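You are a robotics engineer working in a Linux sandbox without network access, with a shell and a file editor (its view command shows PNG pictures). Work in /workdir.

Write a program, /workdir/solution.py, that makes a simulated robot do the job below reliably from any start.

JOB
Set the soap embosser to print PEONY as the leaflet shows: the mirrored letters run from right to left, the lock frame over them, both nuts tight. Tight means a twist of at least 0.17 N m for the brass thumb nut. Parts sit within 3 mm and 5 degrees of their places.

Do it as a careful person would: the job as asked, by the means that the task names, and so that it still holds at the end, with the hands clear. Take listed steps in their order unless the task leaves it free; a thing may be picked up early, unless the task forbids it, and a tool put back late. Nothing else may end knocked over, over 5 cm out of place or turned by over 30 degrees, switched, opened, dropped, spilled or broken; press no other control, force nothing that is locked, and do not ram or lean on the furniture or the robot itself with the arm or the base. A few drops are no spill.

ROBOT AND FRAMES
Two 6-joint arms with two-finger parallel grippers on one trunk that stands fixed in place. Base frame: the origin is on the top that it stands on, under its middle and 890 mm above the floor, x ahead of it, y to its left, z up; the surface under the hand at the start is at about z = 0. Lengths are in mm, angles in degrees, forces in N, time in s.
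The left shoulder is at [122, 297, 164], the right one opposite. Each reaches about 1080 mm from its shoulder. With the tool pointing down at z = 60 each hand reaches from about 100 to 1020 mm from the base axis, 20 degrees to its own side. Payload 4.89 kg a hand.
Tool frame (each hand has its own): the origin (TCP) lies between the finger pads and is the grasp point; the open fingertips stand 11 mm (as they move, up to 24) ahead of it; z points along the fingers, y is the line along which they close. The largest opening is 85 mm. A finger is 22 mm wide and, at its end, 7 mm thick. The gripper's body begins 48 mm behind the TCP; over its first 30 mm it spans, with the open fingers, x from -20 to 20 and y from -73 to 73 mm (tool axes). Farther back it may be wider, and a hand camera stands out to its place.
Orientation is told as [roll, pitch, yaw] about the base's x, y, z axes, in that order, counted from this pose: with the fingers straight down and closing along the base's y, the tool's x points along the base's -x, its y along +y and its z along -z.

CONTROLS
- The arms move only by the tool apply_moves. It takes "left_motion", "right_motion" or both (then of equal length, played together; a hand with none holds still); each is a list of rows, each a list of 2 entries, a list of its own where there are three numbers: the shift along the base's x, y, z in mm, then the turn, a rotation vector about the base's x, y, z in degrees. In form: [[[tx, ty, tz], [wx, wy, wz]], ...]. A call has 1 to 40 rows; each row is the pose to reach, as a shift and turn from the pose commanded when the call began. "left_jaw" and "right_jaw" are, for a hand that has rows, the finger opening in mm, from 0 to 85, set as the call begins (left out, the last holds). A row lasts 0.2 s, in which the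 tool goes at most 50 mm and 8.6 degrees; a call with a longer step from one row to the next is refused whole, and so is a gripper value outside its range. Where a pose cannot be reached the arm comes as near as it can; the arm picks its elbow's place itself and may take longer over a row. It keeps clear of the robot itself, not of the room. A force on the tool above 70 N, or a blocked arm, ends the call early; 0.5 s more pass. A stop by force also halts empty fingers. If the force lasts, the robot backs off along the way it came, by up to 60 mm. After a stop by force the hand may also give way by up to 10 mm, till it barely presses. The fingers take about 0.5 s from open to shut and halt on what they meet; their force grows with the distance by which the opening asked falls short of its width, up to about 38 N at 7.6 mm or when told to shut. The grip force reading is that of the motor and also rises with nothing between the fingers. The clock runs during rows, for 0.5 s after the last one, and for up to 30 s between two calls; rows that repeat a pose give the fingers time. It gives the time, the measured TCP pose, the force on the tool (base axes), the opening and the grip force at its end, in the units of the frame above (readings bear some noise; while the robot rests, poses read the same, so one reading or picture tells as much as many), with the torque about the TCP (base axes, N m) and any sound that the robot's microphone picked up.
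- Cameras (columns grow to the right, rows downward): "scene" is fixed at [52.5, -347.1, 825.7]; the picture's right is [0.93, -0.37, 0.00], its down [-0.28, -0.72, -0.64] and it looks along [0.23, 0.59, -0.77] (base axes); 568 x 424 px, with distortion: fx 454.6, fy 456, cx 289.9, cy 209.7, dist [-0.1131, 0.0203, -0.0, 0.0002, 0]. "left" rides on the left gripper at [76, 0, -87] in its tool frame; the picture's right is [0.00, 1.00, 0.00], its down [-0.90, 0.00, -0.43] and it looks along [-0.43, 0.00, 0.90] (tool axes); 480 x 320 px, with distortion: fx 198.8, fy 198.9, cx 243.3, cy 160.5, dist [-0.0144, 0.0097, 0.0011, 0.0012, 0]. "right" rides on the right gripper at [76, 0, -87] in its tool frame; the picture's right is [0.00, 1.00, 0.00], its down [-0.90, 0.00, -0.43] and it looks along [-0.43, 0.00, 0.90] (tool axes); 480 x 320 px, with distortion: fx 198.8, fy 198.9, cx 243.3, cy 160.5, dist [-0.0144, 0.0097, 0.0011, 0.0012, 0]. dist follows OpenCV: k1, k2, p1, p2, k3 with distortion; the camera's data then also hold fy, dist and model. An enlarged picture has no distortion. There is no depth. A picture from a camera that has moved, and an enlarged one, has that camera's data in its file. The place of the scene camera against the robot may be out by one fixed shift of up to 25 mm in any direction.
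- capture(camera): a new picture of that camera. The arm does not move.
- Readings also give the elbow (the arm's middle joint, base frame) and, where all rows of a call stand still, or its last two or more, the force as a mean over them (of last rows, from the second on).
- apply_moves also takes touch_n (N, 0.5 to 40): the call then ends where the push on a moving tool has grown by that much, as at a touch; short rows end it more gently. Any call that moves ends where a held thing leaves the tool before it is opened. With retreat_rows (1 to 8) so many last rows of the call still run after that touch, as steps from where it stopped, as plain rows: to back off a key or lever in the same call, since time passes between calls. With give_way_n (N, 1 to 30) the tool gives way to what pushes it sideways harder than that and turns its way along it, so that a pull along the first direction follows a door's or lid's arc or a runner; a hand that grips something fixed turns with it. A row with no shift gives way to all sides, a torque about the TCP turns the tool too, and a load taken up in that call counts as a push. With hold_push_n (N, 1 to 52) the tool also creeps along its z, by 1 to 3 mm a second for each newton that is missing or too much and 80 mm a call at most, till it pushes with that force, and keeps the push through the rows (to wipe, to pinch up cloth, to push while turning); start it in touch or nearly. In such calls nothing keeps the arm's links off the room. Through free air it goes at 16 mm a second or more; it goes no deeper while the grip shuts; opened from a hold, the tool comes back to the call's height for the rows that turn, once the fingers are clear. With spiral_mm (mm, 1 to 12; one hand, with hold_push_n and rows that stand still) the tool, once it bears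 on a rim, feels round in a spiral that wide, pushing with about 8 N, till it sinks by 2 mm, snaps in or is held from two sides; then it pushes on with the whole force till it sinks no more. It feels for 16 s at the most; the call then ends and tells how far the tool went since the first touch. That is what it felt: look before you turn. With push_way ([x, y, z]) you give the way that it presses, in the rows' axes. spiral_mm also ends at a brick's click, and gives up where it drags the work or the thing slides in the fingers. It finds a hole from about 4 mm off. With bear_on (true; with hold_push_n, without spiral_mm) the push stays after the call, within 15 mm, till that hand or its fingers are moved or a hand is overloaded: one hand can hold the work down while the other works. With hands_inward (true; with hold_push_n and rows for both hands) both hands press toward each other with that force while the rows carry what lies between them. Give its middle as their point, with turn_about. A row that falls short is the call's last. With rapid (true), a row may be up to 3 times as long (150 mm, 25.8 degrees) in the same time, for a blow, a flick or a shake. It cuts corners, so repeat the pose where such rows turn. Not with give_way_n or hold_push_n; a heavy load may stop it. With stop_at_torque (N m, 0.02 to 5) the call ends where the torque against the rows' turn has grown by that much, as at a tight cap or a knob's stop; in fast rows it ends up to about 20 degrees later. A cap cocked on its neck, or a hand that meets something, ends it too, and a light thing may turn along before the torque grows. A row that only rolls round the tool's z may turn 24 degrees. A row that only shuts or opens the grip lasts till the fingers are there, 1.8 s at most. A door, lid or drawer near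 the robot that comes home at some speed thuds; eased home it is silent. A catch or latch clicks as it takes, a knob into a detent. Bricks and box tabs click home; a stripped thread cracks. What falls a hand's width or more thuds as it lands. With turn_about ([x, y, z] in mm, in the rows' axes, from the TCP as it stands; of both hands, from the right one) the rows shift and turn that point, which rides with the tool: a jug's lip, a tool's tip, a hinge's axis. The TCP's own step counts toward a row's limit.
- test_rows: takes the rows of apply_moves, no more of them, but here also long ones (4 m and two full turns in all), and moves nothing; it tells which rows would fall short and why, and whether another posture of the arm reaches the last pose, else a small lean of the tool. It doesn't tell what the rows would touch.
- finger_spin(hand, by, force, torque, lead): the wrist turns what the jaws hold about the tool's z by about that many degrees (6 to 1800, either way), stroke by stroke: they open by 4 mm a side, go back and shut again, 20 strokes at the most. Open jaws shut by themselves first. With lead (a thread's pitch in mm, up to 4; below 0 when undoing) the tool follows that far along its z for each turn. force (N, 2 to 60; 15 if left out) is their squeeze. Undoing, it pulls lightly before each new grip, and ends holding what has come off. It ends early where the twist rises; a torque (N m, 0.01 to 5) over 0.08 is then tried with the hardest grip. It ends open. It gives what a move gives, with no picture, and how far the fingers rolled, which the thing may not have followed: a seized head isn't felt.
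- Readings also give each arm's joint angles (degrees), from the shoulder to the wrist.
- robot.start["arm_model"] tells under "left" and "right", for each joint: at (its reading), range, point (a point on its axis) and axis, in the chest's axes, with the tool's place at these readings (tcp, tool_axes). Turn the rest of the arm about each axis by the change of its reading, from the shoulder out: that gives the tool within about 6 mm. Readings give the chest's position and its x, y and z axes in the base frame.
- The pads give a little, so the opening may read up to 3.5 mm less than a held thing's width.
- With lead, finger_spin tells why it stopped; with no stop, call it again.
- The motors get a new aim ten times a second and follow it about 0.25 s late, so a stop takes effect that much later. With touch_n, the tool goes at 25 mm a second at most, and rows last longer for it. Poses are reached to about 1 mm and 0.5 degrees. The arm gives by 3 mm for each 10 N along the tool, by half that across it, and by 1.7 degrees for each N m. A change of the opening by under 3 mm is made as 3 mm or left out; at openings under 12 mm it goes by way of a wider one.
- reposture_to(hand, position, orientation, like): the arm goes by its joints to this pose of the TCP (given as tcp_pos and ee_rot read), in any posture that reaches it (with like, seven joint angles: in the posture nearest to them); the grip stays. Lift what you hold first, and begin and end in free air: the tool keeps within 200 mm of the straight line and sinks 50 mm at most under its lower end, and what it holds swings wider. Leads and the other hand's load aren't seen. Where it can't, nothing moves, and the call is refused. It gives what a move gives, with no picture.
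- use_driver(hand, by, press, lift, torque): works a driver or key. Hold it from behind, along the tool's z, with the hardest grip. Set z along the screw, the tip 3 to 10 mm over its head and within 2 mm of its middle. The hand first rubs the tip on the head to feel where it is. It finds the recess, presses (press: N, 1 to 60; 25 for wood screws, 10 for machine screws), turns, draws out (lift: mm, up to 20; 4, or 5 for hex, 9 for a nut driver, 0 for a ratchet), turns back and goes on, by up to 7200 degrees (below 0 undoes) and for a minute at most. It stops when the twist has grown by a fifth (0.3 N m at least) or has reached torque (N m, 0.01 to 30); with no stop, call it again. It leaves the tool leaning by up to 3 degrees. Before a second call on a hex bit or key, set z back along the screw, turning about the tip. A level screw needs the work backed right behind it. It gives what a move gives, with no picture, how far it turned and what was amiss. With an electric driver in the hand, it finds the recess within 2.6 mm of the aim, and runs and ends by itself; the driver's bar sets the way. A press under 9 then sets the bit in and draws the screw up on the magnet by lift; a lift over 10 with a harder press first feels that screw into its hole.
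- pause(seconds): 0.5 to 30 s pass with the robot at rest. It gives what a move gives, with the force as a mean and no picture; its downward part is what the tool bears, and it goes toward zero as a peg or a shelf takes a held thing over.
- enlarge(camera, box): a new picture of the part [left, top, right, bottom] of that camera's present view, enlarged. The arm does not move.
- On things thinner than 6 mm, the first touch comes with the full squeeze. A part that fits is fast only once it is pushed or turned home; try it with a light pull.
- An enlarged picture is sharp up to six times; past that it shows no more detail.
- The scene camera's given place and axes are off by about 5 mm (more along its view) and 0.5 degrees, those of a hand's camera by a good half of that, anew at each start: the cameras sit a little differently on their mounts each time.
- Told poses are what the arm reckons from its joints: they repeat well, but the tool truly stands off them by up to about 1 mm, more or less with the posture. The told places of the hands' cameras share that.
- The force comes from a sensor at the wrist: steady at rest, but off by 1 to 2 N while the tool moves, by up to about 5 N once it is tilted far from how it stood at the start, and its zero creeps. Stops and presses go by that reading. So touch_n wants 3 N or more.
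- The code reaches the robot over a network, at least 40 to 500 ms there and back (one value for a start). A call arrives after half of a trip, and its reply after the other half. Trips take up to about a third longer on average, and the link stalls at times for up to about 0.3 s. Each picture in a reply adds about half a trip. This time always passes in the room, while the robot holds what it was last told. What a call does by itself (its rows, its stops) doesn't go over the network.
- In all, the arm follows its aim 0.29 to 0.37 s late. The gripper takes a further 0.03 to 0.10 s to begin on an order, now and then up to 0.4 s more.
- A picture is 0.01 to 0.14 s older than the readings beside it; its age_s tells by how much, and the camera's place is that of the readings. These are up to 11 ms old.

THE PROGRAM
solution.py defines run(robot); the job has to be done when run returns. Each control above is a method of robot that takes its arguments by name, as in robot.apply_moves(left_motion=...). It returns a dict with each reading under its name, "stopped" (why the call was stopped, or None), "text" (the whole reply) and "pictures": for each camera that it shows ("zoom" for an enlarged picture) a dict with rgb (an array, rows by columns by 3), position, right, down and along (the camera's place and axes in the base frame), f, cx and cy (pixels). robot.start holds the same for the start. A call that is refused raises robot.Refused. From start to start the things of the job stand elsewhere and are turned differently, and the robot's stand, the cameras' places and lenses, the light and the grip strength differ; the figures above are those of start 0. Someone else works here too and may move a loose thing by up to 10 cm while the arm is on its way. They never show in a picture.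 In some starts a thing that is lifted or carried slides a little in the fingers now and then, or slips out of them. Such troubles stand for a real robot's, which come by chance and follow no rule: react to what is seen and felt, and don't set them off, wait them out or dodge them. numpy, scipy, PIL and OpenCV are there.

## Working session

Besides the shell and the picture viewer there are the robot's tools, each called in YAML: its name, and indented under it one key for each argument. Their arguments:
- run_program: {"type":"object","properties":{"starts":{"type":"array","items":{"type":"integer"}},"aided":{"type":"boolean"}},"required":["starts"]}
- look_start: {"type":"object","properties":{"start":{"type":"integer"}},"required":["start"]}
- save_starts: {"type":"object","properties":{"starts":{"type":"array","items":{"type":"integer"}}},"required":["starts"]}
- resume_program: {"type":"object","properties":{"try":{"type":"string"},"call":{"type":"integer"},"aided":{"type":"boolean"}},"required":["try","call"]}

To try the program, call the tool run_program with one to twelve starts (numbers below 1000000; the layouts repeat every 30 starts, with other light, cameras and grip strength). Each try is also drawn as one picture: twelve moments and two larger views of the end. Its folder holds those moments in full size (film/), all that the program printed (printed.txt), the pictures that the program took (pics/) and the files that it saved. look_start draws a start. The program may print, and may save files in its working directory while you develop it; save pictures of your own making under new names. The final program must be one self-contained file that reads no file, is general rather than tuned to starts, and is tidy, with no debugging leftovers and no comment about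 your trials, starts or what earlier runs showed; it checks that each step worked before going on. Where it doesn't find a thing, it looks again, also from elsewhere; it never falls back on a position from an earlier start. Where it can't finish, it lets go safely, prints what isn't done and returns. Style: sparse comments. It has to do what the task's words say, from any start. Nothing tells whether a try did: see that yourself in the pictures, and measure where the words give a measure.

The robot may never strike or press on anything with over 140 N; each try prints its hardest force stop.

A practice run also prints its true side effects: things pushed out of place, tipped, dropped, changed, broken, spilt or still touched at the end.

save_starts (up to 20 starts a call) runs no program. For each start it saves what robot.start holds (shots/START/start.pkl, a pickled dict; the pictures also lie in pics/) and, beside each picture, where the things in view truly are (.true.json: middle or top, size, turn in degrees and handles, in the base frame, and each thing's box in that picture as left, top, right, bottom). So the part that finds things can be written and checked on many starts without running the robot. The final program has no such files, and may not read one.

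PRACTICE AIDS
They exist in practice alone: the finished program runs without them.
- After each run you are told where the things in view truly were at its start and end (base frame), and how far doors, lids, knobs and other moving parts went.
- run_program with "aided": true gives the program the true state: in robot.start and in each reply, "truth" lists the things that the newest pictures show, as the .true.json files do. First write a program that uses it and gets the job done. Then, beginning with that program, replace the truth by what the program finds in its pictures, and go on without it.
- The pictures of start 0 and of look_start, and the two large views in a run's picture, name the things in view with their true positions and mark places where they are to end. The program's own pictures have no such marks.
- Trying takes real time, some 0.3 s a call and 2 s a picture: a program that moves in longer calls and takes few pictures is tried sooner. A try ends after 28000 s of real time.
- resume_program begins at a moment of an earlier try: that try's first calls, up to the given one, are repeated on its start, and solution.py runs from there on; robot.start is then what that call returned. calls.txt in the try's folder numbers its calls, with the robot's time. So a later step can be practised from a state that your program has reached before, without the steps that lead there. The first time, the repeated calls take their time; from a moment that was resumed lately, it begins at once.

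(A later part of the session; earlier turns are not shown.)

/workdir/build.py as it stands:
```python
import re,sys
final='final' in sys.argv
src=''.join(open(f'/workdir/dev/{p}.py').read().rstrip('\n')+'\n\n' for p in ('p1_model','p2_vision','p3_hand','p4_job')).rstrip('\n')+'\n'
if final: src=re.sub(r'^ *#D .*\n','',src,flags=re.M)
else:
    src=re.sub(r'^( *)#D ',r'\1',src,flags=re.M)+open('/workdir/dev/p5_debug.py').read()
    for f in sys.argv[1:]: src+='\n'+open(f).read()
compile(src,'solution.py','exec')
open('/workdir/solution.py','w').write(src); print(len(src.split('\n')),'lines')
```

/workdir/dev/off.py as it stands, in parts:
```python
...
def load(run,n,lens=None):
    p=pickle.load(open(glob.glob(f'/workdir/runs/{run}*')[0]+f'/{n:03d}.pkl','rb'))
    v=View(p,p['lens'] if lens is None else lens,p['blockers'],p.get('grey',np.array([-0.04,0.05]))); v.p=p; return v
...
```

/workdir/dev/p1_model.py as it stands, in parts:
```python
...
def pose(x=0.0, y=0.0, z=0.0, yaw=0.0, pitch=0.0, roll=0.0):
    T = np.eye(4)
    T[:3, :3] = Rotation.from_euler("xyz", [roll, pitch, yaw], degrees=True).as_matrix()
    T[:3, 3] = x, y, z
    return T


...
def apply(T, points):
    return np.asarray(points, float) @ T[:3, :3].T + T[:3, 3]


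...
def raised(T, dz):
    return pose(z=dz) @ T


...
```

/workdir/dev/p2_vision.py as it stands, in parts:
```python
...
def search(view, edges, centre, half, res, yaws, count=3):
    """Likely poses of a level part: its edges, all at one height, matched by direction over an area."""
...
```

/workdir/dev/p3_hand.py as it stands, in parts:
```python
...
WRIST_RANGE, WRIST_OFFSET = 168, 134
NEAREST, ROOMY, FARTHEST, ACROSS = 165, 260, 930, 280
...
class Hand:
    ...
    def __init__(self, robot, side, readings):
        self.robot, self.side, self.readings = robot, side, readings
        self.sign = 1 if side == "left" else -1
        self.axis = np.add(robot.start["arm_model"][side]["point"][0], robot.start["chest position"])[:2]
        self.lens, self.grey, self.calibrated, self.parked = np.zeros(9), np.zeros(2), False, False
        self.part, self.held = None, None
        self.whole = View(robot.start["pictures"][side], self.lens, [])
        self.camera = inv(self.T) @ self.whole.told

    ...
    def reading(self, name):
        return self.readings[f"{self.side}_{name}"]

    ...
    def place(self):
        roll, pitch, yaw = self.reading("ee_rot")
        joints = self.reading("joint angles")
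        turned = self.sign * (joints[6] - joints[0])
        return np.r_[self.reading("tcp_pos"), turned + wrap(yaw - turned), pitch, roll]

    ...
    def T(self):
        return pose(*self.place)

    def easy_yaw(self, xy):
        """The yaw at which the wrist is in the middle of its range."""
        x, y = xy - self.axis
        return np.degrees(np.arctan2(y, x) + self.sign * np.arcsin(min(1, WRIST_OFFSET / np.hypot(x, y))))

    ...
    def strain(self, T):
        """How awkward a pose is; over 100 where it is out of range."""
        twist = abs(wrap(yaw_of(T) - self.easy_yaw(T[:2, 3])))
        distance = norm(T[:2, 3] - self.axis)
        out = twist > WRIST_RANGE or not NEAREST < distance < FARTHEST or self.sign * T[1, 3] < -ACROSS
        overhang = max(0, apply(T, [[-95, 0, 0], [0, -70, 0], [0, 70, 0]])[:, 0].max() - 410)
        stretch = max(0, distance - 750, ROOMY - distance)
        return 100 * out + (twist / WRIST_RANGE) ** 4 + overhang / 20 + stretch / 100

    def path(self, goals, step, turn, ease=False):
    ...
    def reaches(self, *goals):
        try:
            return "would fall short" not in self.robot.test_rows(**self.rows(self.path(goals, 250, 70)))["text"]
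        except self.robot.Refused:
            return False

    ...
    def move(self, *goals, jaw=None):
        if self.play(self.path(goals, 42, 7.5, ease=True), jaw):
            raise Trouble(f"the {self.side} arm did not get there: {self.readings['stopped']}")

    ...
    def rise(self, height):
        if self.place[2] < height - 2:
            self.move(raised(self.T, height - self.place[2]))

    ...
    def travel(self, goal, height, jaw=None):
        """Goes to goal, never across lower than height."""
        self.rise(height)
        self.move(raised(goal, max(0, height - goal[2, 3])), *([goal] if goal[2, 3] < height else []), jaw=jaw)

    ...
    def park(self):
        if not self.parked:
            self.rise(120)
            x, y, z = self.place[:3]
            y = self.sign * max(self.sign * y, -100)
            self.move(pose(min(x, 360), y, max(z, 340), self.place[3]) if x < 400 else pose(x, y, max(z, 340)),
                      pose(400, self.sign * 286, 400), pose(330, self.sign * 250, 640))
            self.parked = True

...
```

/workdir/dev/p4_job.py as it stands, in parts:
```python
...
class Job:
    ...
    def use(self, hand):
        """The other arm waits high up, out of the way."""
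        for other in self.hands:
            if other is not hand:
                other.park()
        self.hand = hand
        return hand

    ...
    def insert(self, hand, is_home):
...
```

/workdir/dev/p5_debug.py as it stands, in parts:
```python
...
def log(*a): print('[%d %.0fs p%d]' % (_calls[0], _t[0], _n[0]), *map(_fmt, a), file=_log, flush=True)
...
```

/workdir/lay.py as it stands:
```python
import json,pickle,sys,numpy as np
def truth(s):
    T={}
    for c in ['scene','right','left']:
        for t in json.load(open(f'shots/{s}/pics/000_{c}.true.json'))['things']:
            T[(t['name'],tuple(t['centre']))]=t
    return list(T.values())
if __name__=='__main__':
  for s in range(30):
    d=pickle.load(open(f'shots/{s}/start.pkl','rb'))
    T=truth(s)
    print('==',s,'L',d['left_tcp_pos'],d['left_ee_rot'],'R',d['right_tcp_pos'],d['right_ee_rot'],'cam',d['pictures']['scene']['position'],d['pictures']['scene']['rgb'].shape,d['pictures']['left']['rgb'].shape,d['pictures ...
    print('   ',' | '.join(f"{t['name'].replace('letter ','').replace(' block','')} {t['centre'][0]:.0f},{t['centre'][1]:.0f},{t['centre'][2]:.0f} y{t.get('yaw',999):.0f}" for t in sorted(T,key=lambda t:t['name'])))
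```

```bash
cd /workdir; cut -c1-420 runs/032_start13/log.txt | sed -E 's/^\[[^]]*\] //'
```

```text
-180 2 1.26 right hand would fall short: row 4 (row 4: the arm would meet the robot's body; short by 25.0 mm and 0.0 degrees; no clear posture reaches the last pose from here; it does with the tool turned by [-11.0, -11.0, 0.0] degrees about the base axes)
-180 5 1.26 right hand would fall short: row 4, 11, 12 (row 4: the arm would meet the robot's body; short by 25.0 mm and 0.0 degrees; another posture of the arm reaches the last pose)
-150 2 0.80 right hand would fall short: row 4 (row 4: the arm would meet the robot's body; short by 25.0 mm and 0.0 degrees; no clear posture reaches the last pose from here; it does with the tool turned by [13.0, 7.0, 0.0] degrees about the base axes)
-150 5 0.80 right hand would fall short: row 4 (row 4: the arm would meet the robot's body; short by 25.0 mm and 0.0 degrees; another posture of the arm reaches the last pose)
-120 2 0.57 right hand would fall short: row 3 (row 3: the arm would meet the robot's body; short by 25.0 mm and 0.0 degrees; no clear posture reaches the last pose from here; it does with the tool turned by [8.0, 13.0, 0.0] degrees about the base axes)
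-120 5 0.57 right hand would fall short: row 3 (row 3: the arm would meet the robot's body; short by 25.0 mm and 0.0 degrees; another posture of the arm reaches the last pose)
-90 2 0.48 right hand would fall short: row 3 (row 3: the arm would meet the robot's body; short by 24.0 mm and 0.0 degrees; no clear posture reaches the last pose from here; it does with the tool turned by [0.0, 15.0, 0.0] degrees about the base axes)
-90 5 0.48 right hand would fall short: row 3 (row 3: the arm would meet the robot's body; short by 24.0 mm and 0.0 degrees; another posture of the arm reaches the last pose)
-60 2 0.46 right hand would fall short: row 2 (row 2: the arm would meet the robot's body; short by 24.0 mm and 0.0 degrees; no clear posture reaches the last pose from here; it does with the tool turned by [-7.0, 13.0, 0.0] degrees about the base axes)
-60 5 0.46 right hand would fall short: row 2 (row 2: the arm would meet the robot's body; short by 24.0 mm and 0.0 degrees; another posture of the arm reaches the last pose)
-30 2 0.45 right hand would fall short: row 1, 2 (row 1: the arm would meet the robot's body; short by 7.0 mm and 2.0 degrees; no clear posture reaches the last pose from here; it does with the tool turned by [-13.0, 8.0, 0.0] degrees about the base axes)
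-30 5 0.45 right hand would fall short: row 1, 2, 3 (row 1: the arm would meet the robot's body; short by 7.0 mm and 2.0 degrees; another posture of the arm reaches the last pose)
0 2 0.45 right hand would fall short: row 2 (row 2: the arm would meet the robot's body; short by 52.0 mm and 1.0 degrees; no clear posture reaches the last pose from here; it does with the tool turned by [-11.0, 11.0, 0.0] degrees about the base axes)
0 5 0.45 right hand would fall short: row 2 (row 2: the arm would meet the robot's body; short by 52.0 mm and 1.0 degrees; another posture of the arm reaches the last pose)
30 2 0.46 right hand would fall short: row 2 (row 2: the arm would meet the robot's body; short by 25.0 mm and 0.0 degrees; no clear posture reaches the last pose from here; it does with the tool turned by [-13.0, -7.0, 0.0] degrees about the base axes)
30 5 0.46 right hand would fall short: row 2 (row 2: the arm would meet the robot's body; short by 25.0 mm and 0.0 degrees; another posture of the arm reaches the last pose)
60 2 0.51 right hand would fall short: row 2 (row 2: the arm would meet the robot's body; short by 25.0 mm and 0.0 degrees; no clear posture reaches the last pose from here; it does with the tool turned by [-8.0, -13.0, 0.0] degrees about the base axes)
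60 5 0.51 right hand would fall short: row 2 (row 2: the arm would meet the robot's body; short by 25.0 mm and 0.0 degrees; another posture of the arm reaches the last pose)
90 2 0.64 right hand would fall short: row 3 (row 3: the arm would meet the robot's body; short by 25.0 mm and 0.0 degrees; no clear posture reaches the last pose from here; it does with the tool turned by [-11.0, -11.0, 0.0] degrees about the base axes)
90 5 0.64 right hand would fall short: row 3 (row 3: the arm would meet the robot's body; short by 25.0 mm and 0.0 degrees; another posture of the arm reaches the last pose)
120 2 0.95 right hand would fall short: row 3 (row 3: the arm would meet the robot's body; short by 25.0 mm and 0.0 degrees; no clear posture reaches the last pose from here; it does with the tool turned by [-13.0, -7.0, 0.0] degrees about the base axes)
120 5 0.95 right hand would fall short: row 3 (row 3: the arm would meet the robot's body; short by 25.0 mm and 0.0 degrees; another posture of the arm reaches the last pose)
150 2 101.52 right hand would fall short: row 4 (row 4: the arm would meet the robot's body; short by 25.0 mm and 0.0 degrees; no clear posture reaches the last pose from here; it does with the tool turned by [-8.0, -13.0, 0.0] degrees about the base axes)
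150 5 101.52 right hand would fall short: row 4 (row 4: the arm would meet the robot's body; short by 25.0 mm and 0.0 degrees; another posture of the arm reaches the last pose)
170 -20 [ 219.65 -478.04] -72 ...........
170 0 [ 229.9 -419.9] -52 ...........
170 20 [ 219.65 -361.76] -32 ...........
170 45 [ 180.11 -299.69] -7 ...........
170 70 [ 118.04 -260.15] 18 ...........
190 -20 [ 238.44 -484.88] -65 ...........
190 0 [ 249.9 -419.9] -45 ...........
190 20 [ 238.44 -354.92] -25 ...........
190 45 [ 194.25 -285.55] 0 ...........
190 70 [ 124.88 -241.36] 25 ...........
210 -20 [ 257.24 -491.72] -60 ...........
210 0 [ 269.9 -419.9] -40 ...........
210 20 [ 257.24 -348.08] -20 ...........
210 45 [ 208.39 -271.41] 5 ...........
210 70 [ 131.72 -222.56] 30 ...........
230 -20 [ 276.03 -498.56] -56 ...........
230 0 [ 289.9 -419.9] -36 ...........
230 20 [ 276.03 -341.24] -16 ...........
230 45 [ 222.53 -257.27] 9 ...........
230 70 [ 138.56 -203.77] 34 ...........
250 -20 [ 294.82 -505.41] -52 .##########
250 0 [ 309.9 -419.9] -32 .##########
250 20 [ 294.82 -334.39] -12 ###########
250 45 [ 236.68 -243.12] 13 ###########
250 70 [ 145.41 -184.98] 38 ##########.
270 -20 [ 313.62 -512.25] -50 .##########
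270 0 [ 329.9 -419.9] -30 ###########
270 20 [ 313.62 -327.55] -10 ###########
270 45 [ 250.82 -228.98] 15 ###########
270 70 [ 152.25 -166.18] 40 ##########.
```

```bash
cd /workdir; cat > /tmp/l.py <<'EOF'
import sys; sys.path.insert(0,'/workdir')
from lay import *
for s in range(30):
    d=pickle.load(open(f'shots/{s}/start.pkl','rb')); T=truth(s)
    ax={k:np.add(d['arm_model'][k]['point'][0],d['chest position']) for k in ('right','left')}
    o=[]
    for t in T:
        if any(k in t['name'] for k in ('block','nut','frame','base')) and 'board' not in t['name']:
            c=np.array(t['centre']); dr=np.linalg.norm((c-ax['right'])[:2]); dl=np.linalg.norm((c-ax['left'])[:2])
            if min(dr,dl)<275: o.append(f"{t['name'].replace('letter ','').replace('brass thumb ','').replace(' block','')}({c[0]:.0f},{c[1]:.0f}) {dr:.0f}/{dl:.0f}")
    print(s,ax['right'].round(0),len(T),' '.join(o))
EOF
python /tmp/l.py; grep -l "would meet\|did not get there" runs/*/log.txt; grep -h "did not get there\|STOPPED" runs/0[23]*/log.txt | sed -E 's/^\[[^]]*\] //' | cut -c1-150 | sort | uniq -c | sort -rn | head -20
```

```text
0 [  60. -420.  164.] 16 e(289,413) 864/229 o(275,337) 787/230 t(334,426) 889/274 m(249,465) 905/194 l(259,370) 815/205
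1 [  60. -420.  164.] 16 nut(257,-266) 250/714 nut(294,-310) 259/767
2 [  60. -420.  164.] 16 e(297,347) 803/248 nut(275,-312) 241/763 l(262,273) 722/250 m(257,369) 813/203
3 [  60. -420.  164.] 16 nut(295,-294) 267/752 nut(294,-365) 240/819 m(265,267) 717/256
4 [  60. -420.  164.] 16 n(277,269) 722/264 nut(246,-383) 190/824
5 [  60. -420.  164.] 15 e(268,362) 809/216 o(271,266) 718/261 n(328,411) 873/268
6 [  60. -420.  164.] 16 e(292,370) 823/237 l(268,265) 716/259 m(254,360) 804/203
7 [  60. -420.  164.] 16 lock frame(314,-344) 265/805 nut(245,-325) 208/768 nut(261,-394) 203/838
8 [  60. -420.  164.] 16 o(249,228) 675/269 n(297,313) 770/260 nut(276,-295) 250/747 l(274,272) 724/260
9 [  60. -420.  164.] 16 e(297,316) 773/259 n(250,338) 782/207 nut(265,-329) 225/777 l(262,277) 726/248
10 [  60. -420.  164.] 16 n(300,341) 798/253 nut(256,-287) 237/734
11 [  60. -420.  164.] 16 e(265,419) 864/205 o(265,323) 771/227 m(265,467) 910/210 l(265,371) 817/211
12 [  60. -420.  164.] 16 e(285,313) 767/249 n(316,375) 835/260 m(276,373) 822/221
13 [  60. -420.  164.] 16 nut(264,-355) 214/802
14 [  60. -420.  164.] 16 nut(277,-300) 248/752 nut(260,-356) 210/801
15 [  60. -420.  164.] 16 p(302,351) 808/252 e(258,310) 756/226 nut(276,-314) 241/765
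16 [  60. -420.  164.] 16 e(251,276) 722/239 y(293,300) 757/262 nut(260,-275) 247/723 nut(250,-357) 200/800
17 [  60. -420.  164.] 16 e(263,320) 767/226 nut(306,-306) 271/767 l(259,272) 720/248
18 [  60. -420.  164.] 16 nut(266,-338) 222/785
19 [  60. -420.  164.] 16 nut(263,-279) 247/728 nut(271,-412) 211/858
20 [  60. -420.  164.] 16 o(257,230) 679/274 y(277,322) 773/238 nut(256,-296) 232/742 l(265,277) 726/250
21 [  60. -420.  164.] 16 n(264,326) 773/225 nut(264,-335) 221/782
22 [  60. -420.  164.] 16 nut(272,-296) 246/747 nut(261,-413) 201/857
23 [  60. -420.  164.] 16 e(278,325) 776/238 o(248,236) 683/263 l(265,271) 721/253 m(265,367) 813/212
24 [  60. -420.  164.] 16 p(298,321) 778/258 e(263,375) 821/208 o(253,280) 726/238 n(299,385) 840/241 m(269,423) 869/209 l(258,328) 774/218
25 [  60. -420.  164.] 16 nut(295,-286) 271/744 nut(258,-373) 204/817
26 [  60. -420.  164.] 14 p(250,316) 760/217 o(289,329) 783/247 n(313,467) 922/257 y(303,421) 875/243
27 [  60. -420.  164.] 16 nut(279,-297) 251/750 nut(257,-423) 197/866
28 [  60. -420.  164.] 16 e(258,311) 757/226 nut(254,-306) 225/751
29 [  60. -420.  164.] 16 nut(263,-308) 232/756 nut(261,-388) 203/833
runs/008_start3/log.txt
runs/009_start1/log.txt
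runs/018_start3/log.txt
runs/020_start3/log.txt
runs/027_start2/log.txt
runs/031_start11/log.txt
runs/032_start13/log.txt
      7 TROUBLE the left arm did not get there: None
      1 TROUBLE the left arm did not get there: stopped in row 1 (left hand): the held thing left the tool; the commanded pose is now the measured one
      1 STOPPED finger_spin the twist at the wrist rose to the torque asked for <361.10 88.30 58.60 | 115.00 -0.60 0.00> 37.70
      1 STOPPED finger_spin the twist at the wrist rose to the torque asked for <346.10 124.10 57.20 | -26.90 -0.40 -0.50> 37.20
      1 STOPPED finger_spin the twist at the wrist rose to the torque asked for <344.20 -65.70 56.50 | 27.20 0.30 0.80> 37.10
      1 STOPPED finger_spin the twist at the wrist rose to the torque asked for <342.70 -65.40 56.40 | 34.40 0.40 -0.20> 37.10
      1 STOPPED finger_spin the twist at the wrist rose to the torque asked for <341.70 -66.10 59.60 | 30.10 0.00 0.10> 37.70
      1 STOPPED finger_spin the twist at the wrist rose to the torque asked for <337.80 -31.50 57.60 | -77.10 0.80 0.30> 36.40
      1 STOPPED finger_spin the twist at the wrist rose to the torque asked for <333.90 52.50 57.50 | 62.80 -0.10 0.70> 37.50
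      1 STOPPED finger_spin the twist at the wrist rose to the torque asked for <333.00 -60.10 57.50 | 11.30 0.00 0.00> 37.60
      1 STOPPED finger_spin the twist at the wrist rose to the torque asked for <332.40 -59.50 56.00 | 43.50 -0.20 -0.50> 36.40
      1 STOPPED finger_spin the twist at the wrist rose to the torque asked for <331.90 -60.70 58.30 | 11.50 0.10 0.10> 37.60
      1 STOPPED finger_spin the twist at the wrist rose to the torque asked for <331.90 -59.30 55.40 | 44.10 -0.90 -0.40> 37.20
      1 STOPPED finger_spin the twist at the wrist rose to the torque asked for <331.80 -61.10 58.10 | 8.20 -0.30 -0.20> 37.60
      1 STOPPED finger_spin the twist at the wrist rose to the torque asked for <264.90 -117.90 55.60 | 19.80 1.20 0.20> 37.60
      1 STOPPED finger_spin the twist at the wrist rose to the torque asked for <201.40 26.20 58.50 | 66.00 -0.20 0.10> 37.20
      1 STOPPED finger_spin the twist at the wrist rose to the torque asked for <201.10 25.70 58.60 | 81.50 -0.10 0.10> 37.20
      1 STOPPED finger_spin the twist at the wrist rose to the torque asked for <201.00 25.30 57.20 | -28.70 0.10 0.30> 37.20
      1 STOPPED finger_spin the twist at the wrist rose to the torque asked for <200.80 67.40 57.10 | 59.70 0.00 0.00> 36.40
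      1 STOPPED finger_spin the twist at the wrist rose to the torque asked for <200.80 66.70 57.00 | 62.80 0.20 0.30> 37.20
```

```bash
cd /workdir; for r in 027_start0 027_start2 027_start3 025_start4 030_start5 030_start7 030_start9 031_start11 031_start14 031_start16; do echo == $r; grep -E "\] grip|did not get|out of reach" runs/$r/log.txt | sed -E 's/^\[[^]]*\] //; s/(\.[0-9])[0-9]/\1/g; s/ -?0\.0 -?0\.0>/>/g' | head -12 | cut -c1-110; done; diff <(grep -n "ACROSS\|NEAREST" dev_bak2/p3_hand.py) <(grep -n "ACROSS\|NEAREST" dev/p3_hand.py)
```

```text
== 027_start0
grip left 0.5 <343.6 332.5 42.2 | -85.7> <244.7 84.8 48.2 | -158.2>
grip right 1.3 <285.6 411.0 42.1 | 25.5> <290.0 -349.2 42.2 | -90.0>
grip right 0.6 <292.2 -348.6 42.1 | 90.1> <260.5 91.3 48.2 | 21.7>
grip right 2.2 <272.3 338.3 42.1 | 135.3> <276.6 97.9 48.2 | 21.4>
grip left 0.3 <333.2 464.2 42.1 | -3.1> <292.2 103.9 48.2 | -158.4>
grip left 0.3 <338.1 380.6 42.2 | 98.3> <308.1 109.6 48.2 | 21.7>
grip left 2.3 <352.7 -108.1 38.7 | -78.2> <273.9 96.1 44.7 | -158.2>
grip right 0.1 <299.3 -93.5 37.0 | 35.0> <201.2 67.3 58.0 | 156.7>
grip right 0.3 <256.4 -87.3 37.0 | 45.0> <346.7 125.8 58.0 | 66.3>
== 027_start2
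grip left 0.7 <343.3 230.4 34.2 | -89.1> <350.4 -19.2 48.2 | -96.1>
grip left 0.7 <293.4 348.1 42.1 | -27.8> <352.4 -2.3 48.2 | -96.2>
grip left 0.7 <300.6 236.4 42.1 | 28.5> <354.2 14.4 48.2 | -96.1>
grip left 0.7 <319.7 150.8 34.1 | -20.1> <354.2 14.4 48.2 | -96.1>
TROUBLE the left arm did not get there: stopped in row 1 (left hand): the held thing left the tool; the comman
grip right 2.9 <345.9 150.7 27.4 | 174.0 -25.0 0.0> <190.0 73.9 38.9 | 90.0 60.0 -0.0>
grip right 1.0 <189.4 57.6 34.1 | 89.9> <354.2 14.4 48.2 | 83.8>
grip right 1.0 <224.1 66.2 34.1 | 88.0> <354.2 14.4 48.2 | 83.8>
grip left 0.8 <336.3 369.5 42.1 | 95.6> <355.6 31.5 48.2 | -95.8>
grip left 0.9 <340.2 279.6 42.1 | -85.2> <357.6 48.4 48.2 | -96.0>
grip right 1.6 <348.1 -254.8 38.4 | 92.1> <353.9 11.4 44.7 | -96.0>
grip right 0.3 <256.1 -218.4 37.0 | 15.0> <345.3 -66.2 58.0 | 39.1>
== 027_start3
grip left 0.8 <363.2 127.0 42.2 | -64.5> <294.3 -32.2 48.1 | -33.3>
grip left 0.8 <305.2 270.5 42.1 | 155.6> <280.0 -22.8 48.2 | -33.2>
grip left 0.0 <262.9 128.4 34.2 | -92.8> <265.8 -13.5 48.2 | -33.2>
grip left 0.3 <345.4 269.7 42.2 | -87.3> <251.7 -4.1 48.2 | -33.1>
grip right 1.8 <308.1 124.2 42.1 | 175.4> <237.4 5.2 48.2 | -33.1>
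grip right 0.7 <352.5 -356.2 38.8 | -90.8> <268.9 -14.3 44.7 | -32.9>
grip right 0.0 <296.4 -294.1 37.0 | -9.8> <334.0 -57.1 58.0 | 56.8>
grip right 0.1 <295.0 -365.5 37.0 | -30.0> <203.1 28.0 58.0 | 56.9>
== 025_start4
grip left 0.7 <317.8 265.3 42.2 | 5.5> <273.3 -70.8 48.2 | 82.3>
grip left 0.0 <305.7 187.7 42.1 | -19.4> <275.6 -53.5 48.2 | -97.6>
grip left 0.0 <272.5 181.6 42.1 | -92.4> <277.6 -36.5 48.2 | -97.6>
grip left 0.0 <275.9 272.5 42.2 | -73.6> <279.9 -19.9 48.2 | -97.6>
grip left 0.7 <353.4 228.6 42.1 | -88.8> <282.0 -3.1 48.2 | -97.6>
grip right 0.8 <345.0 -312.9 38.8 | -90.0> <276.9 -40.3 44.7 | -97.7>
grip right 0.3 <280.1 -242.8 37.0 | 15.0> <266.7 -117.6 58.0 | 37.6>
grip left 2.2 <246.4 -382.5 37.0 | -75.0> <287.1 35.7 58.0 | -53.4>
== 030_start5
grip left 0.5 <349.4 270.5 42.2 | -90.5> <307.4 65.6 48.1 | -95.5>
grip right 2.3 <324.5 93.8 51.9 | 177.4 -25.0 0.0> <212.0 -24.1 35.8 | 90.0 60.0 -0.0>
grip right 0.4 <311.1 83.7 45.6 | 84.6 -25.0 0.0> <214.0 16.2 37.1 | 90.0 60.0 -0.0>
grip right 0.3 <298.6 114.8 27.4 | -5.7 -25.0 0.0> <214.0 -5.3 38.9 | 90.0 60.0 -0.0>
grip right 0.4 <299.8 113.1 51.9 | -5.3 -25.0 0.0> <214.0 10.0 35.8 | 90.0 60.0 -0.0>
grip right 0.4 <314.2 58.3 31.9 | 85.0 -25.0 0.0> <214.0 8.2 35.8 | 90.0 60.0 -0.0>
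grip right 0.4 <297.4 96.9 31.9 | -5.3 -25.0 -0.0> <212.0 -23.0 35.8 | 90.0 60.0 -0.0>
== 030_start7
grip left 0.1 <330.1 167.3 42.1 | 19.2> <241.5 -61.9 48.1 | -153.4>
grip left 2.1 <286.1 -38.4 37.6 | 26.5 -25.0 0.0> <340.0 149.9 37.1 | 90.0 60.0 -0.0>
grip left 1.8 <230.1 -69.2 45.6 | 26.6 -25.0 0.0> <302.0 -173.6 37.1 | 90.0 60.0 -0.0>
grip left 2.7 <289.8 -50.5 31.9 | 116.9 -25.0 -0.0> <304.0 -179.2 35.8 | 90.0 60.0 -0.0>
grip left 1.7 <293.1 -20.7 31.9 | -66.0 -25.0 -0.0> <316.0 -174.3 35.8 | 90.0 60.0 -0.0>
grip left 2.5 <291.0 -51.6 51.9 | 114.2 -25.0 -0.0> <304.0 -177.8 35.8 | 90.0 60.0 -0.0>
grip left 2.7 <274.1 -56.6 31.9 | 115.7 -25.0 0.0> <306.0 -174.3 35.8 | 90.0 60.0 -0.0>
== 030_start9
grip left 0.2 <343.3 233.1 42.2 | -90.2> <248.5 8.8 48.1 | -104.8>
grip left 1.6 <246.5 6.8 47.3 | 57.3 -25.0 0.0> <190.0 131.6 38.9 | -90.0 60.0 0.0>
grip left 0.3 <190.1 145.6 34.2 | 89.1> <248.5 8.8 48.1 | -104.8>
grip left 0.0 <293.6 314.0 42.1 | 1.2> <252.7 25.1 48.2 | -104.9>
grip left 0.0 <263.1 230.5 42.1 | -90.1> <257.1 41.6 48.2 | -104.8>
grip left 0.0 <258.6 74.6 52.6 | -95.0 2.5 -14.9> <257.1 41.6 48.2 | -104.8>
grip left 1.8 <266.9 67.3 45.6 | -107.7 -25.0 -0.0> <190.0 135.1 37.1 | -90.0 60.0 0.0>
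grip left 1.6 <243.7 60.6 31.9 | -18.7 -25.0 0.0> <190.0 137.3 35.8 | -90.0 60.0 0.0>
grip left 0.0 <185.7 166.5 34.2 | 1.2> <257.1 41.6 48.2 | -104.8>
grip right 2.1 <252.7 336.8 42.1 | 5.7> <261.5 58.3 48.2 | 74.9>
grip left 0.9 <361.0 295.5 42.1 | -118.2> <266.3 76.2 48.2 | -104.9>
grip left 1.4 <237.6 47.3 37.6 | -14.6 -25.0 -0.0> <190.0 135.7 37.1 | -90.0 60.0 0.0>
== 031_start11
grip left 0.0 <335.6 328.6 42.1 | 75.0> <303.3 180.7 48.1 | -7.3>
grip left 4.0 <340.6 362.6 35.4 | -97.0 -25.0 0.0> <322.0 282.6 38.9 | 90.0 60.0 -0.0>
TROUBLE the left arm did not get there: None
grip left 4.1 <339.8 361.5 35.4 | -96.7 -25.0 -0.0> <332.0 289.2 38.9 | 90.0 60.0 -0.0>
TROUBLE the left arm did not get there: None
grip left 4.1 <339.2 361.3 35.4 | -97.0 -25.0 -0.0> <332.0 289.6 38.9 | 90.0 60.0 -0.0>
TROUBLE the left arm did not get there: None
grip left 4.2 <338.3 361.4 35.4 | -96.8 -25.0 -0.0> <332.0 290.3 38.9 | 90.0 60.0 -0.0>
TROUBLE the left arm did not get there: None
grip left 4.3 <337.7 360.7 35.4 | -97.3 -25.0 -0.0> <332.0 289.4 38.9 | 90.0 60.0 -0.0>
TROUBLE the left arm did not get there: None
grip left 4.2 <336.7 360.8 35.4 | -97.0 -25.0 -0.0> <332.0 289.7 38.9 | 90.0 60.0 -0.0>
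== 031_start14
grip left 1.1 <356.8 137.8 42.1 | -88.0> <266.2 -132.3 48.2 | -173.5>
grip left 0.2 <270.7 228.3 42.1 | -90.2> <283.6 -130.7 48.2 | -173.6>
grip left 0.2 <276.8 132.3 42.1 | -88.2> <300.3 -128.7 48.2 | -173.6>
grip left 1.1 <312.7 32.4 27.4 | 50.3 -25.0 0.0> <206.0 21.9 38.9 | -90.0 60.0 0.0>
grip left 0.2 <204.9 43.2 34.2 | -89.3> <300.3 -128.7 48.2 | -173.6>
grip left 1.2 <285.9 -127.9 45.6 | 4.9 -25.0 0.0> <206.0 14.6 37.1 | -90.0 60.0 0.0>
grip left 1.2 <295.0 -120.4 31.9 | -83.5 -25.0 -0.0> <204.0 18.5 35.8 | -90.0 60.0 0.0>
grip right 3.7 <336.3 232.1 51.9 | 0.1 -25.0 -0.0> <272.0 155.6 35.8 | 90.0 60.0 -0.0>
== 031_start16
grip left 0.0 <344.9 214.4 42.1 | 33.3> <312.4 -18.1 48.2 | -60.2>
grip left 0.3 <249.5 278.4 42.2 | -90.0> <304.0 -2.9 48.2 | -60.3>
grip left 0.0 <269.3 190.8 42.1 | 27.4> <295.9 11.6 48.2 | -60.3>
grip left 0.9 <344.9 107.5 31.9 | -40.8 -25.0 0.0> <244.0 -78.0 35.8 | -90.0 60.0 0.0>
grip left 0.0 <239.4 -61.3 34.1 | 0.7> <295.9 11.6 48.2 | -60.3>
grip left 0.0 <293.9 248.0 42.1 | 4.8> <287.2 26.5 48.2 | -60.3>
grip left 1.1 <306.4 -19.6 37.6 | 29.8 -25.0 0.0> <234.0 -65.9 37.1 | -90.0 60.0 0.0>
grip left 0.9 <297.6 -5.0 31.9 | -60.7 -25.0 -0.0> <200.0 -1.2 35.8 | -90.0 60.0 0.0>
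1,2c1,2
< 5:NEAREST, ROOMY, FARTHEST = 165, 260, 930
< 61:        out = twist > WRIST_RANGE or not NEAREST < distance < FARTHEST
---
> 5:NEAREST, ROOMY, FARTHEST, ACROSS = 165, 260, 930, 280
> 61:        out = twist > WRIST_RANGE or not NEAREST < distance < FARTHEST or self.sign * T[1, 3] < -ACROSS
```

```bash
cd /workdir; grep -c ACROSS runs/02[789]*/solution.py runs/03*/solution.py; diff dev_bak2/p3_hand.py dev/p3_hand.py; for r in runs/028* runs/029* runs/030*; do echo $r; cat $r/printed.txt | cut -c1-140 | uniq -c | head -14; done
```

```text
runs/027_start0/solution.py:0
runs/027_start2/solution.py:0
runs/027_start3/solution.py:0
runs/028_start3/solution.py:0
runs/029_start1/solution.py:0
runs/030_start10/solution.py:0
runs/030_start5/solution.py:0
runs/030_start6/solution.py:0
runs/030_start7/solution.py:0
runs/030_start8/solution.py:0
runs/030_start9/solution.py:0
runs/031_start11/solution.py:2
runs/031_start12/solution.py:2
runs/031_start13/solution.py:2
runs/031_start14/solution.py:2
runs/031_start15/solution.py:2
runs/031_start16/solution.py:2
runs/032_start13/solution.py:2
5c5
< NEAREST, ROOMY, FARTHEST = 165, 260, 930
---
> NEAREST, ROOMY, FARTHEST, ACROSS = 165, 260, 930, 280
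19c19
<         self.lens, self.calibrated, self.parked = np.zeros(9), False, False
---
>         self.lens, self.grey, self.calibrated, self.parked = np.zeros(9), np.zeros(2), False, False
61c61
<         out = twist > WRIST_RANGE or not NEAREST < distance < FARTHEST
---
>         out = twist > WRIST_RANGE or not NEAREST < distance < FARTHEST or self.sign * T[1, 3] < -ACROSS
96c96,97
<             stopped = self.call("apply_moves", **self.rows(places[first:first + 40]), **options)["stopped"]
---
>             batch = places[first:first + 40]
>             stopped = self.call("apply_moves", **self.rows(batch), **options)["stopped"]
100c101
<             if stopped:
---
>             if stopped or norm(self.place[:3] - batch[-1][:3]) > 8:
105,106c106
<         stopped = self.play(self.path(goals, 42, 7.5, ease=True), jaw)
<         if stopped or apart(self.T, goals[-1])[0] > 8:
---
>         if self.play(self.path(goals, 42, 7.5, ease=True), jaw):
142a143
>             y = self.sign * max(self.sign * y, -100)
157c158
<         return View(picture, self.lens, finger_boxes(self.T, self.gap))
---
>         return View(picture, self.lens, finger_boxes(self.T, self.gap), self.grey)
runs/028_start3
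runs/029_start1
runs/030_start10
      1 While setting the letter P: dropped on purpose
      1 While setting the letter E: dropped on purpose
      2 While setting the letter E: it is not where it was
      1 While setting the letter E: the fingers met something on the way down
      1 While setting the letter E: it is out of reach
      2 While setting the letter E: it is not where it was
      1 Not done: setting the letter E; setting the letter O; setting the letter N; setting the letter Y; laying the lock frame; starting the nut at
runs/030_start5
      1 While setting the letter P: dropped on purpose
      6 While setting the letter P: it is not where it was
      1 Not done: setting the letter P; setting the letter E; setting the letter O; setting the letter N; setting the letter Y; laying the lock fram
runs/030_start6
      1 While setting the letter E: dropped on purpose
      2 While setting the letter E: it is not where it was
      4 While setting the letter E: row 1 steps farther than a row can; nothing moved
      1 While clearing the hands: row 1 steps farther than a row can; nothing moved
      1 Not done: setting the letter E; setting the letter O; setting the letter N; setting the letter Y; laying the lock frame; starting the nut at
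runs/030_start7
      1 While setting the letter P: dropped on purpose
      6 While setting the letter P: it is not where it was
      1 Not done: setting the letter P; setting the letter E; setting the letter O; setting the letter N; setting the letter Y; laying the lock fram
runs/030_start8
      1 While setting the letter O: dropped on purpose
      1 While setting the letter N: it is not where it was
      1 While setting the letter Y: dropped on purpose
      1 While setting the letter Y: the fingers met something on the way down
      1 While laying the lock frame: dropped on purpose
      1 While laying the lock frame: the fingers met something on the way down
      1 While laying the lock frame: it is out of reach
      1 While laying the lock frame: the fingers met something on the way down
      1 While laying the lock frame: it is out of reach
      1 While laying the lock frame: the fingers met something on the way down
      1 While laying the lock frame: it is out of reach
      1 Not done: laying the lock frame; starting the nut at the P end; starting the nut at the Y end; tightening the nut at the P end; tightening t
runs/030_start9
      1 While setting the letter P: dropped on purpose
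      1 While setting the letter O: dropped on purpose
      2 While setting the letter O: it is not where it was
      1 While setting the letter Y: dropped on purpose
      4 While setting the letter Y: it is not where it was
      1 While setting the letter Y: row 1 steps farther than a row can; nothing moved
      1 While setting the letter Y: it is not where it was
      1 While clearing the hands: row 1 steps farther than a row can; nothing moved
      1 Not done: setting the letter Y; laying the lock frame; starting the nut at the P end; starting the nut at the Y end; tightening the nut at t
```

```bash
cd /workdir; for r in 030_start6 030_start9; do echo == $r; grep -B6 -A3 -m1 -n "xxxx" runs/$r/log.txt; tail -22 runs/$r/log.txt | grep -v "identify.* 0\.[0-4][0-9]$" | cut -c1-170; tail -16 runs/$r/calls.txt | cut -c1-200; done
```

```text
== 030_start6
[145 481s p95] identify letter E 1 <268.05 439.92 20.00 | -89.68 -0.00 0.00> 0.73 
[145 481s p95] identify letter E 2 <278.55 446.97 8.01 | -84.13 0.00 0.00> 0.77 
[145 481s p95] identify letter E 3 <300.94 445.85 0.01 | 1.64 -0.00 0.00> 0.49 
[146 481s p96] spots 0.10 <344.00 240.00 8.00 | -90.00 0.00 0.00> 0.11 <190.00 220.00 8.00 | -90.00 0.00 0.00> 0.14 <268.00 308.00 8.00 | 90.00 0.00 0.00> 0.15 <274.00 31
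[146 481s p96] grip left 2.99 <277.29 459.14 39.97 | -84.13 -25.00 0.00> <344.00 222.18 35.85 | -90.00 60.00 0.00>
[148 538s p97] hover <280.05 449.09 0.01 | 91.73 0.00 -0.00> 0.74
[150 545s p98] hover <245.49 462.19 8.00 | -178.37 0.00 0.00> 0.52
[150 545s p98] TROUBLE it is not where it was
[158 552s p103] identify letter E 1 <278.70 440.61 8.00 | 7.03 0.00 0.00> 0.00 
[158 552s p103] identify letter E 2 <280.07 445.90 7.99 | -90.32 -0.00 -0.00> 0.62 
[158 552s p103] identify letter E 3 <279.14 446.57 0.01 | 1.52 -0.00 -0.00> 0.51 
[159 552s p104] identify letter E 1 <252.97 441.65 0.00 | 7.50 -0.00 0.00> 0.42 
[159 552s p104] identify letter E 2 <276.00 461.40 0.01 | 89.00 0.00 -0.00> 0.70 
[159 552s p104] identify letter E 3 <279.54 460.75 0.01 | 1.41 -0.00 -0.00> 0.47 
[160 552s p105] spots 0.12 <344.00 246.00 8.00 | -90.00 0.00 0.00> 0.13 <192.00 200.00 8.00 | 90.00 0.00 0.00> 0.15 <274.00 310.00 8.00 | -90.00 0.00 0.00> 0.15 <190.00 2
[161 582s p105] grip right 6.16 <275.78 449.16 31.97 | 89.00 -25.00 -0.00> <344.00 228.18 35.85 | -90.00 60.00 0.00>
[163 591s p106] hover <276.87 457.99 8.02 | 87.86 0.00 0.00> 0.00
[163 591s p106] TROUBLE it is not where it was
[175 605s p111] end, cpu 350.41
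173 582.6 s test_rows
174 583.0 s test_rows
175 590.7 s apply_moves
176 591.0 s enlarge
177 592.3 s enlarge
178 593.6 s apply_moves
179 595.1 s apply_moves
180 596.2 s apply_moves
181 596.9 s enlarge
182 598.4 s apply_moves
183 599.0 s enlarge
184 600.5 s apply_moves
185 601.2 s enlarge
186 602.7 s apply_moves
187 603.3 s enlarge
188 604.8 s apply_moves
== 030_start9
[381 1180s p204] identify letter Y 3 <282.46 445.06 7.99 | 0.88 0.00 -0.00> 0.49 
[382 1180s p205] spots 0.05 <338.00 280.00 8.00 | -90.00 0.00 0.00> 0.05 <332.00 244.00 8.00 | 90.00 0.00 0.00> 0.05 <332.00 250.00 8.00 | 90.00 0.00 0.00> 0.05 <332.00 2
[382 1180s p205] grip left 2.18 <264.69 455.77 39.96 | -91.47 -25.00 -0.00> <338.00 262.18 35.85 | -90.00 60.00 0.00>
[384 1202s p206] hover <252.18 434.54 -0.01 | -173.57 0.00 0.00> 0.71
[393 1215s p211] identify letter Y 1 <236.00 437.51 -0.00 | 1.68 -0.00 -0.00> 0.45 
[393 1215s p211] identify letter Y 2 <251.18 456.99 20.00 | 96.56 0.00 0.00> 0.64 
[393 1215s p211] identify letter Y 3 <241.40 439.37 20.00 | 0.92 -0.00 -0.00> 0.42 
[394 1215s p212] identify letter Y 1 <297.48 443.59 0.03 | -88.29 0.00 0.00> 0.58 
[394 1215s p212] identify letter Y 2 <279.38 443.69 -0.01 | -91.65 0.00 -0.00> 0.76 
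[394 1215s p212] identify letter Y 3 <304.73 443.91 20.00 | 0.85 -0.00 -0.00> 0.57 
[395 1215s p213] identify letter Y 1 <255.10 463.46 8.00 | -19.25 -0.00 0.00> 0.43 
[395 1215s p213] identify letter Y 2 <261.72 458.85 -0.00 | 84.07 0.00 0.00> 0.73 
[395 1215s p213] identify letter Y 3 <264.40 481.64 19.97 | 0.96 0.00 0.00> 0.49 
[396 1215s p214] spots 0.05 <342.00 280.00 8.00 | -90.00 0.00 0.00> 0.05 <332.00 244.00 8.00 | 90.00 0.00 0.00> 0.05 <332.00 250.00 8.00 | 90.00 0.00 0.00> 0.05 <332.00 2
[397 1260s p214] grip right 4.60 <260.45 446.68 31.96 | 84.07 -25.00 0.00> <342.00 262.18 35.85 | -90.00 60.00 0.00>
[399 1270s p215] hover <263.68 449.68 8.03 | -78.69 0.00 -0.00> 0.83
[401 1279s p216] hover <264.82 429.93 0.02 | 88.33 -0.00 0.00> 0.62
[401 1279s p216] TROUBLE it is not where it was
[405 1285s p217] end, cpu 589.52
418 1253.4 s test_rows
419 1253.8 s test_rows
420 1254.2 s test_rows
421 1260.0 s apply_moves
422 1260.5 s test_rows
423 1260.9 s test_rows
424 1261.3 s test_rows
425 1261.8 s test_rows
426 1269.6 s apply_moves
427 1270.1 s enlarge
428 1278.9 s apply_moves
429 1279.3 s enlarge
430 1280.8 s enlarge
431 1282.2 s apply_moves
432 1283.6 s apply_moves
433 1285.3 s apply_moves
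```

```bash
cd /workdir; grep -c "not where it was" runs/0*/log.txt | grep -v ":0"; for r in 025_start0 025_start1 025_start2 025_start4 031_start12 031_start14 031_start15 031_start16; do echo == $r; cut -c1-130 runs/$r/printed.txt | uniq -c | head -16; done
```

```text
runs/012_start3/log.txt:1
runs/017_start3/log.txt:1
runs/021_start3/log.txt:3
runs/022_start3/log.txt:1
runs/023_start3/log.txt:1
runs/024_start3/log.txt:3
runs/025_start1/log.txt:1
runs/025_start2/log.txt:1
runs/026_start1/log.txt:6
runs/029_start1/log.txt:2
runs/030_start10/log.txt:4
runs/030_start5/log.txt:6
runs/030_start6/log.txt:2
runs/030_start7/log.txt:6
runs/030_start8/log.txt:1
runs/030_start9/log.txt:7
runs/031_start14/log.txt:3
runs/031_start15/log.txt:2
runs/031_start16/log.txt:2
== 025_start0
      5 E: it is out of reach
      1 Not done: E
== 025_start1
      1 N: it is not where it was
== 025_start2
      1 E: it is not where it was
      1 nut: it slipped out of the fingers
      1 nut: it does not sit in its place
      3 nut: it did not go in
      1 Not done: nut
== 025_start4
      1 camera: the views of the base did not agree
== 031_start12
      1 While setting the letter Y: dropped on purpose
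      1 While laying the lock frame: dropped on purpose
      1 While starting the nut at the P end: dropped on purpose
      1 While starting the nut at the Y end: dropped on purpose
      1 The embosser is set to PEONY and both nuts are tight.
== 031_start14
      1 While setting the letter O: dropped on purpose
      1 While setting the letter O: it does not sit in its place
      1 While setting the letter O: it was not found
      3 While setting the letter O: it is not where it was
      1 While setting the letter O: it was not found
      1 Not done: setting the letter O; setting the letter N; setting the letter Y; laying the lock frame; starting the nut at the P end; 
== 031_start15
      1 While setting the letter P: it slipped out of the fingers
      1 While setting the letter O: dropped on purpose
      1 While setting the letter N: dropped on purpose
      1 While setting the letter Y: dropped on purpose
      1 While setting the letter Y: it is not where it was
      1 While setting the letter Y: the fingers met something on the way down
      1 While setting the letter Y: it was not found
      1 While setting the letter Y: it is out of reach
      1 While setting the letter Y: it is not where it was
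      1 While setting the letter Y: it was not found
      1 Not done: setting the letter Y; laying the lock frame; starting the nut at the P end; starting the nut at the Y end; tightening th
== 031_start16
      1 While setting the letter O: dropped on purpose
      1 While setting the letter N: it does not sit in its place
      3 While setting the letter N: it was not found
      1 While setting the letter N: it is not where it was
      1 While setting the letter N: it was not found
      1 While setting the letter N: it is not where it was
      1 Not done: setting the letter N; setting the letter Y; laying the lock frame; starting the nut at the P end; starting the nut at th
```

```bash
cd /workdir; for r in 025_start1 025_start2; do echo == $r; grep -B5 -A5 -m1 "not where it was" runs/$r/log.txt | cut -c1-150; done; grep -n "hover" runs/02[57]*/log.txt runs/03[01]*/log.txt | wc -l; python - <<'EOF'
import re,glob,numpy as np
for f in sorted(glob.glob('/workdir/runs/0[23]*/log.txt')):
    last=None
    for l in open(f):
        m=re.search(r'identify (letter \w|lock frame|nut.*?) (0 )?<(\S+) (\S+) (\S+).*> (\S+)',l)
        if m and float(m[6])>0.7 and (m[2] or f<'/workdir/runs/027'): last=(m[1],np.array([float(m[3]),float(m[4])]))
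        elif 'grip' in l and '-25.00' in l: last=None
        m=re.search(r'hover <(\S+) (\S+) (\S+).*> (\S+)',l)
        if m and last:
            d=np.array([float(m[1]),float(m[2])])-last[1]
            if np.linalg.norm(d)>5 or float(m[4])<0.5: print(f[14:-8],last[0],last[1],d.round(1),m[4])
            last=None
EOF
```

```text
== 025_start1
[99 194s p33] in_place <0.54 -0.28 -0.06 | 0.05 0.10 -0.07> 0.95
[99 194s p33] STATE {'lens': [[-1.663, -0.758, -0.644, 0.079, 0.015, 0.011, -0.241, -0.087, -0.237], [-1.045, 0.087, 5.901, -0.103, -0.47, -0.176, 0.3
[103 203s p35] find letter N <342.10 318.47 8.00 | -78.00 0.00 0.00> <341.93 318.57 7.95 | -80.60 -0.00 -0.00> 0.92
[103 203s p35] grip left 0.27 <341.44 321.53 42.15 | -80.60 -0.00 -0.00> <286.39 -53.60 48.20 | -157.14 0.00 0.00>
[105 209s p36] hover <341.93 318.60 8.00 | -80.60 -0.00 -0.00> 0.00
[105 209s p36] TROUBLE it is not where it was
[110 215s p39] find letter N <308.25 312.51 8.00 | -84.00 0.00 0.00> <307.97 312.64 7.99 | -82.45 0.00 0.00> 0.91
[110 215s p39] grip left 0.25 <307.58 315.62 42.19 | -82.45 0.00 0.00> <286.39 -53.60 48.20 | -157.14 0.00 0.00>
[112 221s p40] hover <307.85 312.68 8.04 | -82.18 0.00 0.00> 0.98
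[115 226s p40] at grasp <-0.57 0.64 -0.34 | 0.28 -0.00 -0.30>
[116 228s p40] held 18.70 <3.17 -0.00 -33.66 | -0.00 0.00 0.30>
== 025_start2
[50 104s p20] in_place <-0.00 0.09 0.03 | -0.15 0.02 0.02> 0.94
[50 104s p20] STATE {'lens': [[-1.393, -0.085, 3.572, -0.134, 0.254, 0.154, -0.043, -0.005, -0.076], [-1.478, -1.301, 2.03, 0.055, -0.064, -0.067, -0.
[56 114s p23] find letter E <295.97 346.46 8.00 | -24.00 0.00 0.00> <295.82 346.38 7.99 | -27.47 -0.00 0.00> 0.98
[56 114s p23] grip left 0.60 <293.16 347.77 42.19 | -27.47 -0.00 0.00> <352.07 -2.40 48.20 | -96.05 0.00 0.00>
[58 120s p24] hover <295.81 346.39 8.00 | -27.47 -0.00 0.00> 0.00
[58 120s p24] TROUBLE it is not where it was
[63 125s p27] find letter E <224.82 315.00 8.00 | -30.00 0.00 0.00> <225.05 314.67 7.98 | -28.69 -0.00 0.00> 0.95
[64 133s p27] grip right 2.49 <222.42 316.11 42.18 | 151.31 0.00 -0.00> <352.07 -2.40 48.20 | 83.95 0.00 0.00>
[66 140s p28] hover <225.97 315.48 8.00 | -28.61 -0.00 -0.00> 0.97
[69 145s p28] at grasp <-0.42 -0.21 -0.20 | 0.21 -0.00 -0.00>
[70 147s p28] held 18.80 <-2.67 0.00 -34.20 | -180.00 0.00 0.00>
200
030_start8 letter N [297.05 312.25] [ 0. -0.] 0.00
030_start9 letter O [249.69  73.88] [ 6.3 -9.2] 0.41
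```

```bash
cd /workdir; python - <<'EOF'
import re
s=open('dev/p3_hand.py').read()
s=s.replace("NEAREST, ROOMY, FARTHEST, ACROSS = 165, 260, 930, 280","NEAREST, ROOMY, FARTHEST = 248, 280, 930")
s=s.replace("""        distance = norm(T[:2, 3] - self.axis)
        out = twist > WRIST_RANGE or not NEAREST < distance < FARTHEST or self.sign * T[1, 3] < -ACROSS
""","""        distance = norm(apply(T, [0, 0, 150])[:2] - self.axis)
        out = twist > WRIST_RANGE or not NEAREST < distance < FARTHEST
""")
s=s.replace("""            x, y, z = self.place[:3]
            y = self.sign * max(self.sign * y, -100)
            self.move(""","""            if self.sign * self.place[1] < -100:
                self.move(pose(min(self.place[0], 360), -100 * self.sign, *self.place[2:4]))
            x, y, z = self.place[:3]
            self.move(""")
open('dev/p3_hand.py','w').write(s)
EOF
cat > dev/x_reach.py <<'EOF'
def run(robot):
    j=Job(robot)
    for h in j.hands:
        o=j.hands[1-j.hands.index(h)]
        j.use(h); h.travel(pose(300,0,150,h.easy_yaw(np.array([300,0]))),100,jaw=33)
        for y in (330,380,430,480,530):
            for x in (130,180,230,280):
                xy=np.array([x,-h.sign*y]); e=h.easy_yaw(xy); s=''
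                for tw in range(-150,151,50):
                    take=pose(*xy,37,e+tw); s+='#' if h.reaches(raised(take,70),take) else '.'
                log(h.side,xy,round(norm(xy-h.axis)),round(e),s)
        for x,y,tw in ((257,423,0),(250,350,-140),(265,420,140),(200,400,60),(240,470,-60)):
            try:
                j.use(o); o.travel(pose(370,-h.sign*y,170,0,25),100,jaw=85)
                xy=np.array([x,-h.sign*y]); take=pose(*xy,75,h.easy_yaw(xy)+tw); put=pose(300,0,75,h.easy_yaw(np.array([300,0])))
                j.use(h); ok=h.reaches(raised(take,50),take,raised(take,50),raised(put,40),put)
                log(h.side,xy,tw,ok)
                if ok:
                    h.travel(take,100,jaw=33); log('there',inv(take)@h.T,h.reading('joint angles'),h.reading('elbow'))
                    h.rise(85); h.move(raised(put,10)); log('back',h.T)
                    h.travel(take,100,jaw=33); h.park(); log('parked',h.T,h.reading('joint angles'))
            except (Trouble,robot.Refused) as t: log('FAIL',t,h.T,o.T,h.readings['text'][:300])
EOF
python build.py dev/x_reach.py
```

```text
1407 lines
```

run_program:
  starts: [27]

```text
start 27: the program ran to its end; ended at 302 s after 356 calls; force stops 0; side effects: none; picture: runs/033_start27/film.png
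truly, at the start (base frame, mm): embosser base middle [270.0, -50.0, 18.0], turned -43.0 degrees; letter p block middle [339.0, 124.0, 21.0], turned -89.0 degrees; letter e block middle [274.0, 222.0, 21.0], turned 57.0 degrees; letter o block middle [260.0, 119.0, 21.0], turned -89.0 degrees; letter n block middle [322.0, 267.0, 21.0], turned -151.0 degrees; letter y block middle [351.0, 164.0, 21.0], turned -112.0 degrees; lock frame middle [337.0, -365.0, 19.0], turned -91.0 degrees; brass thumb nut middle [279.0, -297.0, 16.0], turned -55.0 degrees; brass thumb nut middle [257.0, -423.0, 16.0], turned -36.0 degrees; soap embosser leaflet middle [560.0, 80.0, 133.0], turned -91.0 degrees; soap loaf middle [608.0, -354.0, 49.0], turned 14.0 degrees; soap loaf middle [579.0, -261.0, 49.0], turned 14.0 degrees; letter t block middle [334.0, 219.0, 21.0], turned -91.0 degrees; letter board middle [296.0, 193.0, 4.0], turned -87.0 degrees; lock frame board middle [297.0, -364.0, 8.0], turned -91.0 degrees; letter l block middle [257.0, 167.0, 21.0], turned -85.0 degrees
truly, at the end (base frame, mm): embosser base middle [270.0, -50.0, 18.0], turned -43.0 degrees; letter p block middle [339.0, 124.0, 21.0], turned -89.0 degrees; letter e block middle [274.0, 222.0, 21.0], turned 57.0 degrees; letter o block middle [260.0, 119.0, 21.0], turned -89.0 degrees; letter n block middle [322.0, 267.0, 21.0], turned -151.0 degrees; letter y block middle [351.0, 164.0, 21.0], turned -112.0 degrees; lock frame middle [337.0, -365.0, 19.0], turned -91.0 degrees; brass thumb nut middle [279.0, -297.0, 16.0], turned -55.0 degrees; brass thumb nut middle [257.0, -423.0, 16.0], turned -36.0 degrees
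truly, parts that move: soap box flap turns from 0 (shut) to 135 (open) degrees: 135 at the start, 135 to 135 on the way, 135 at the end
```

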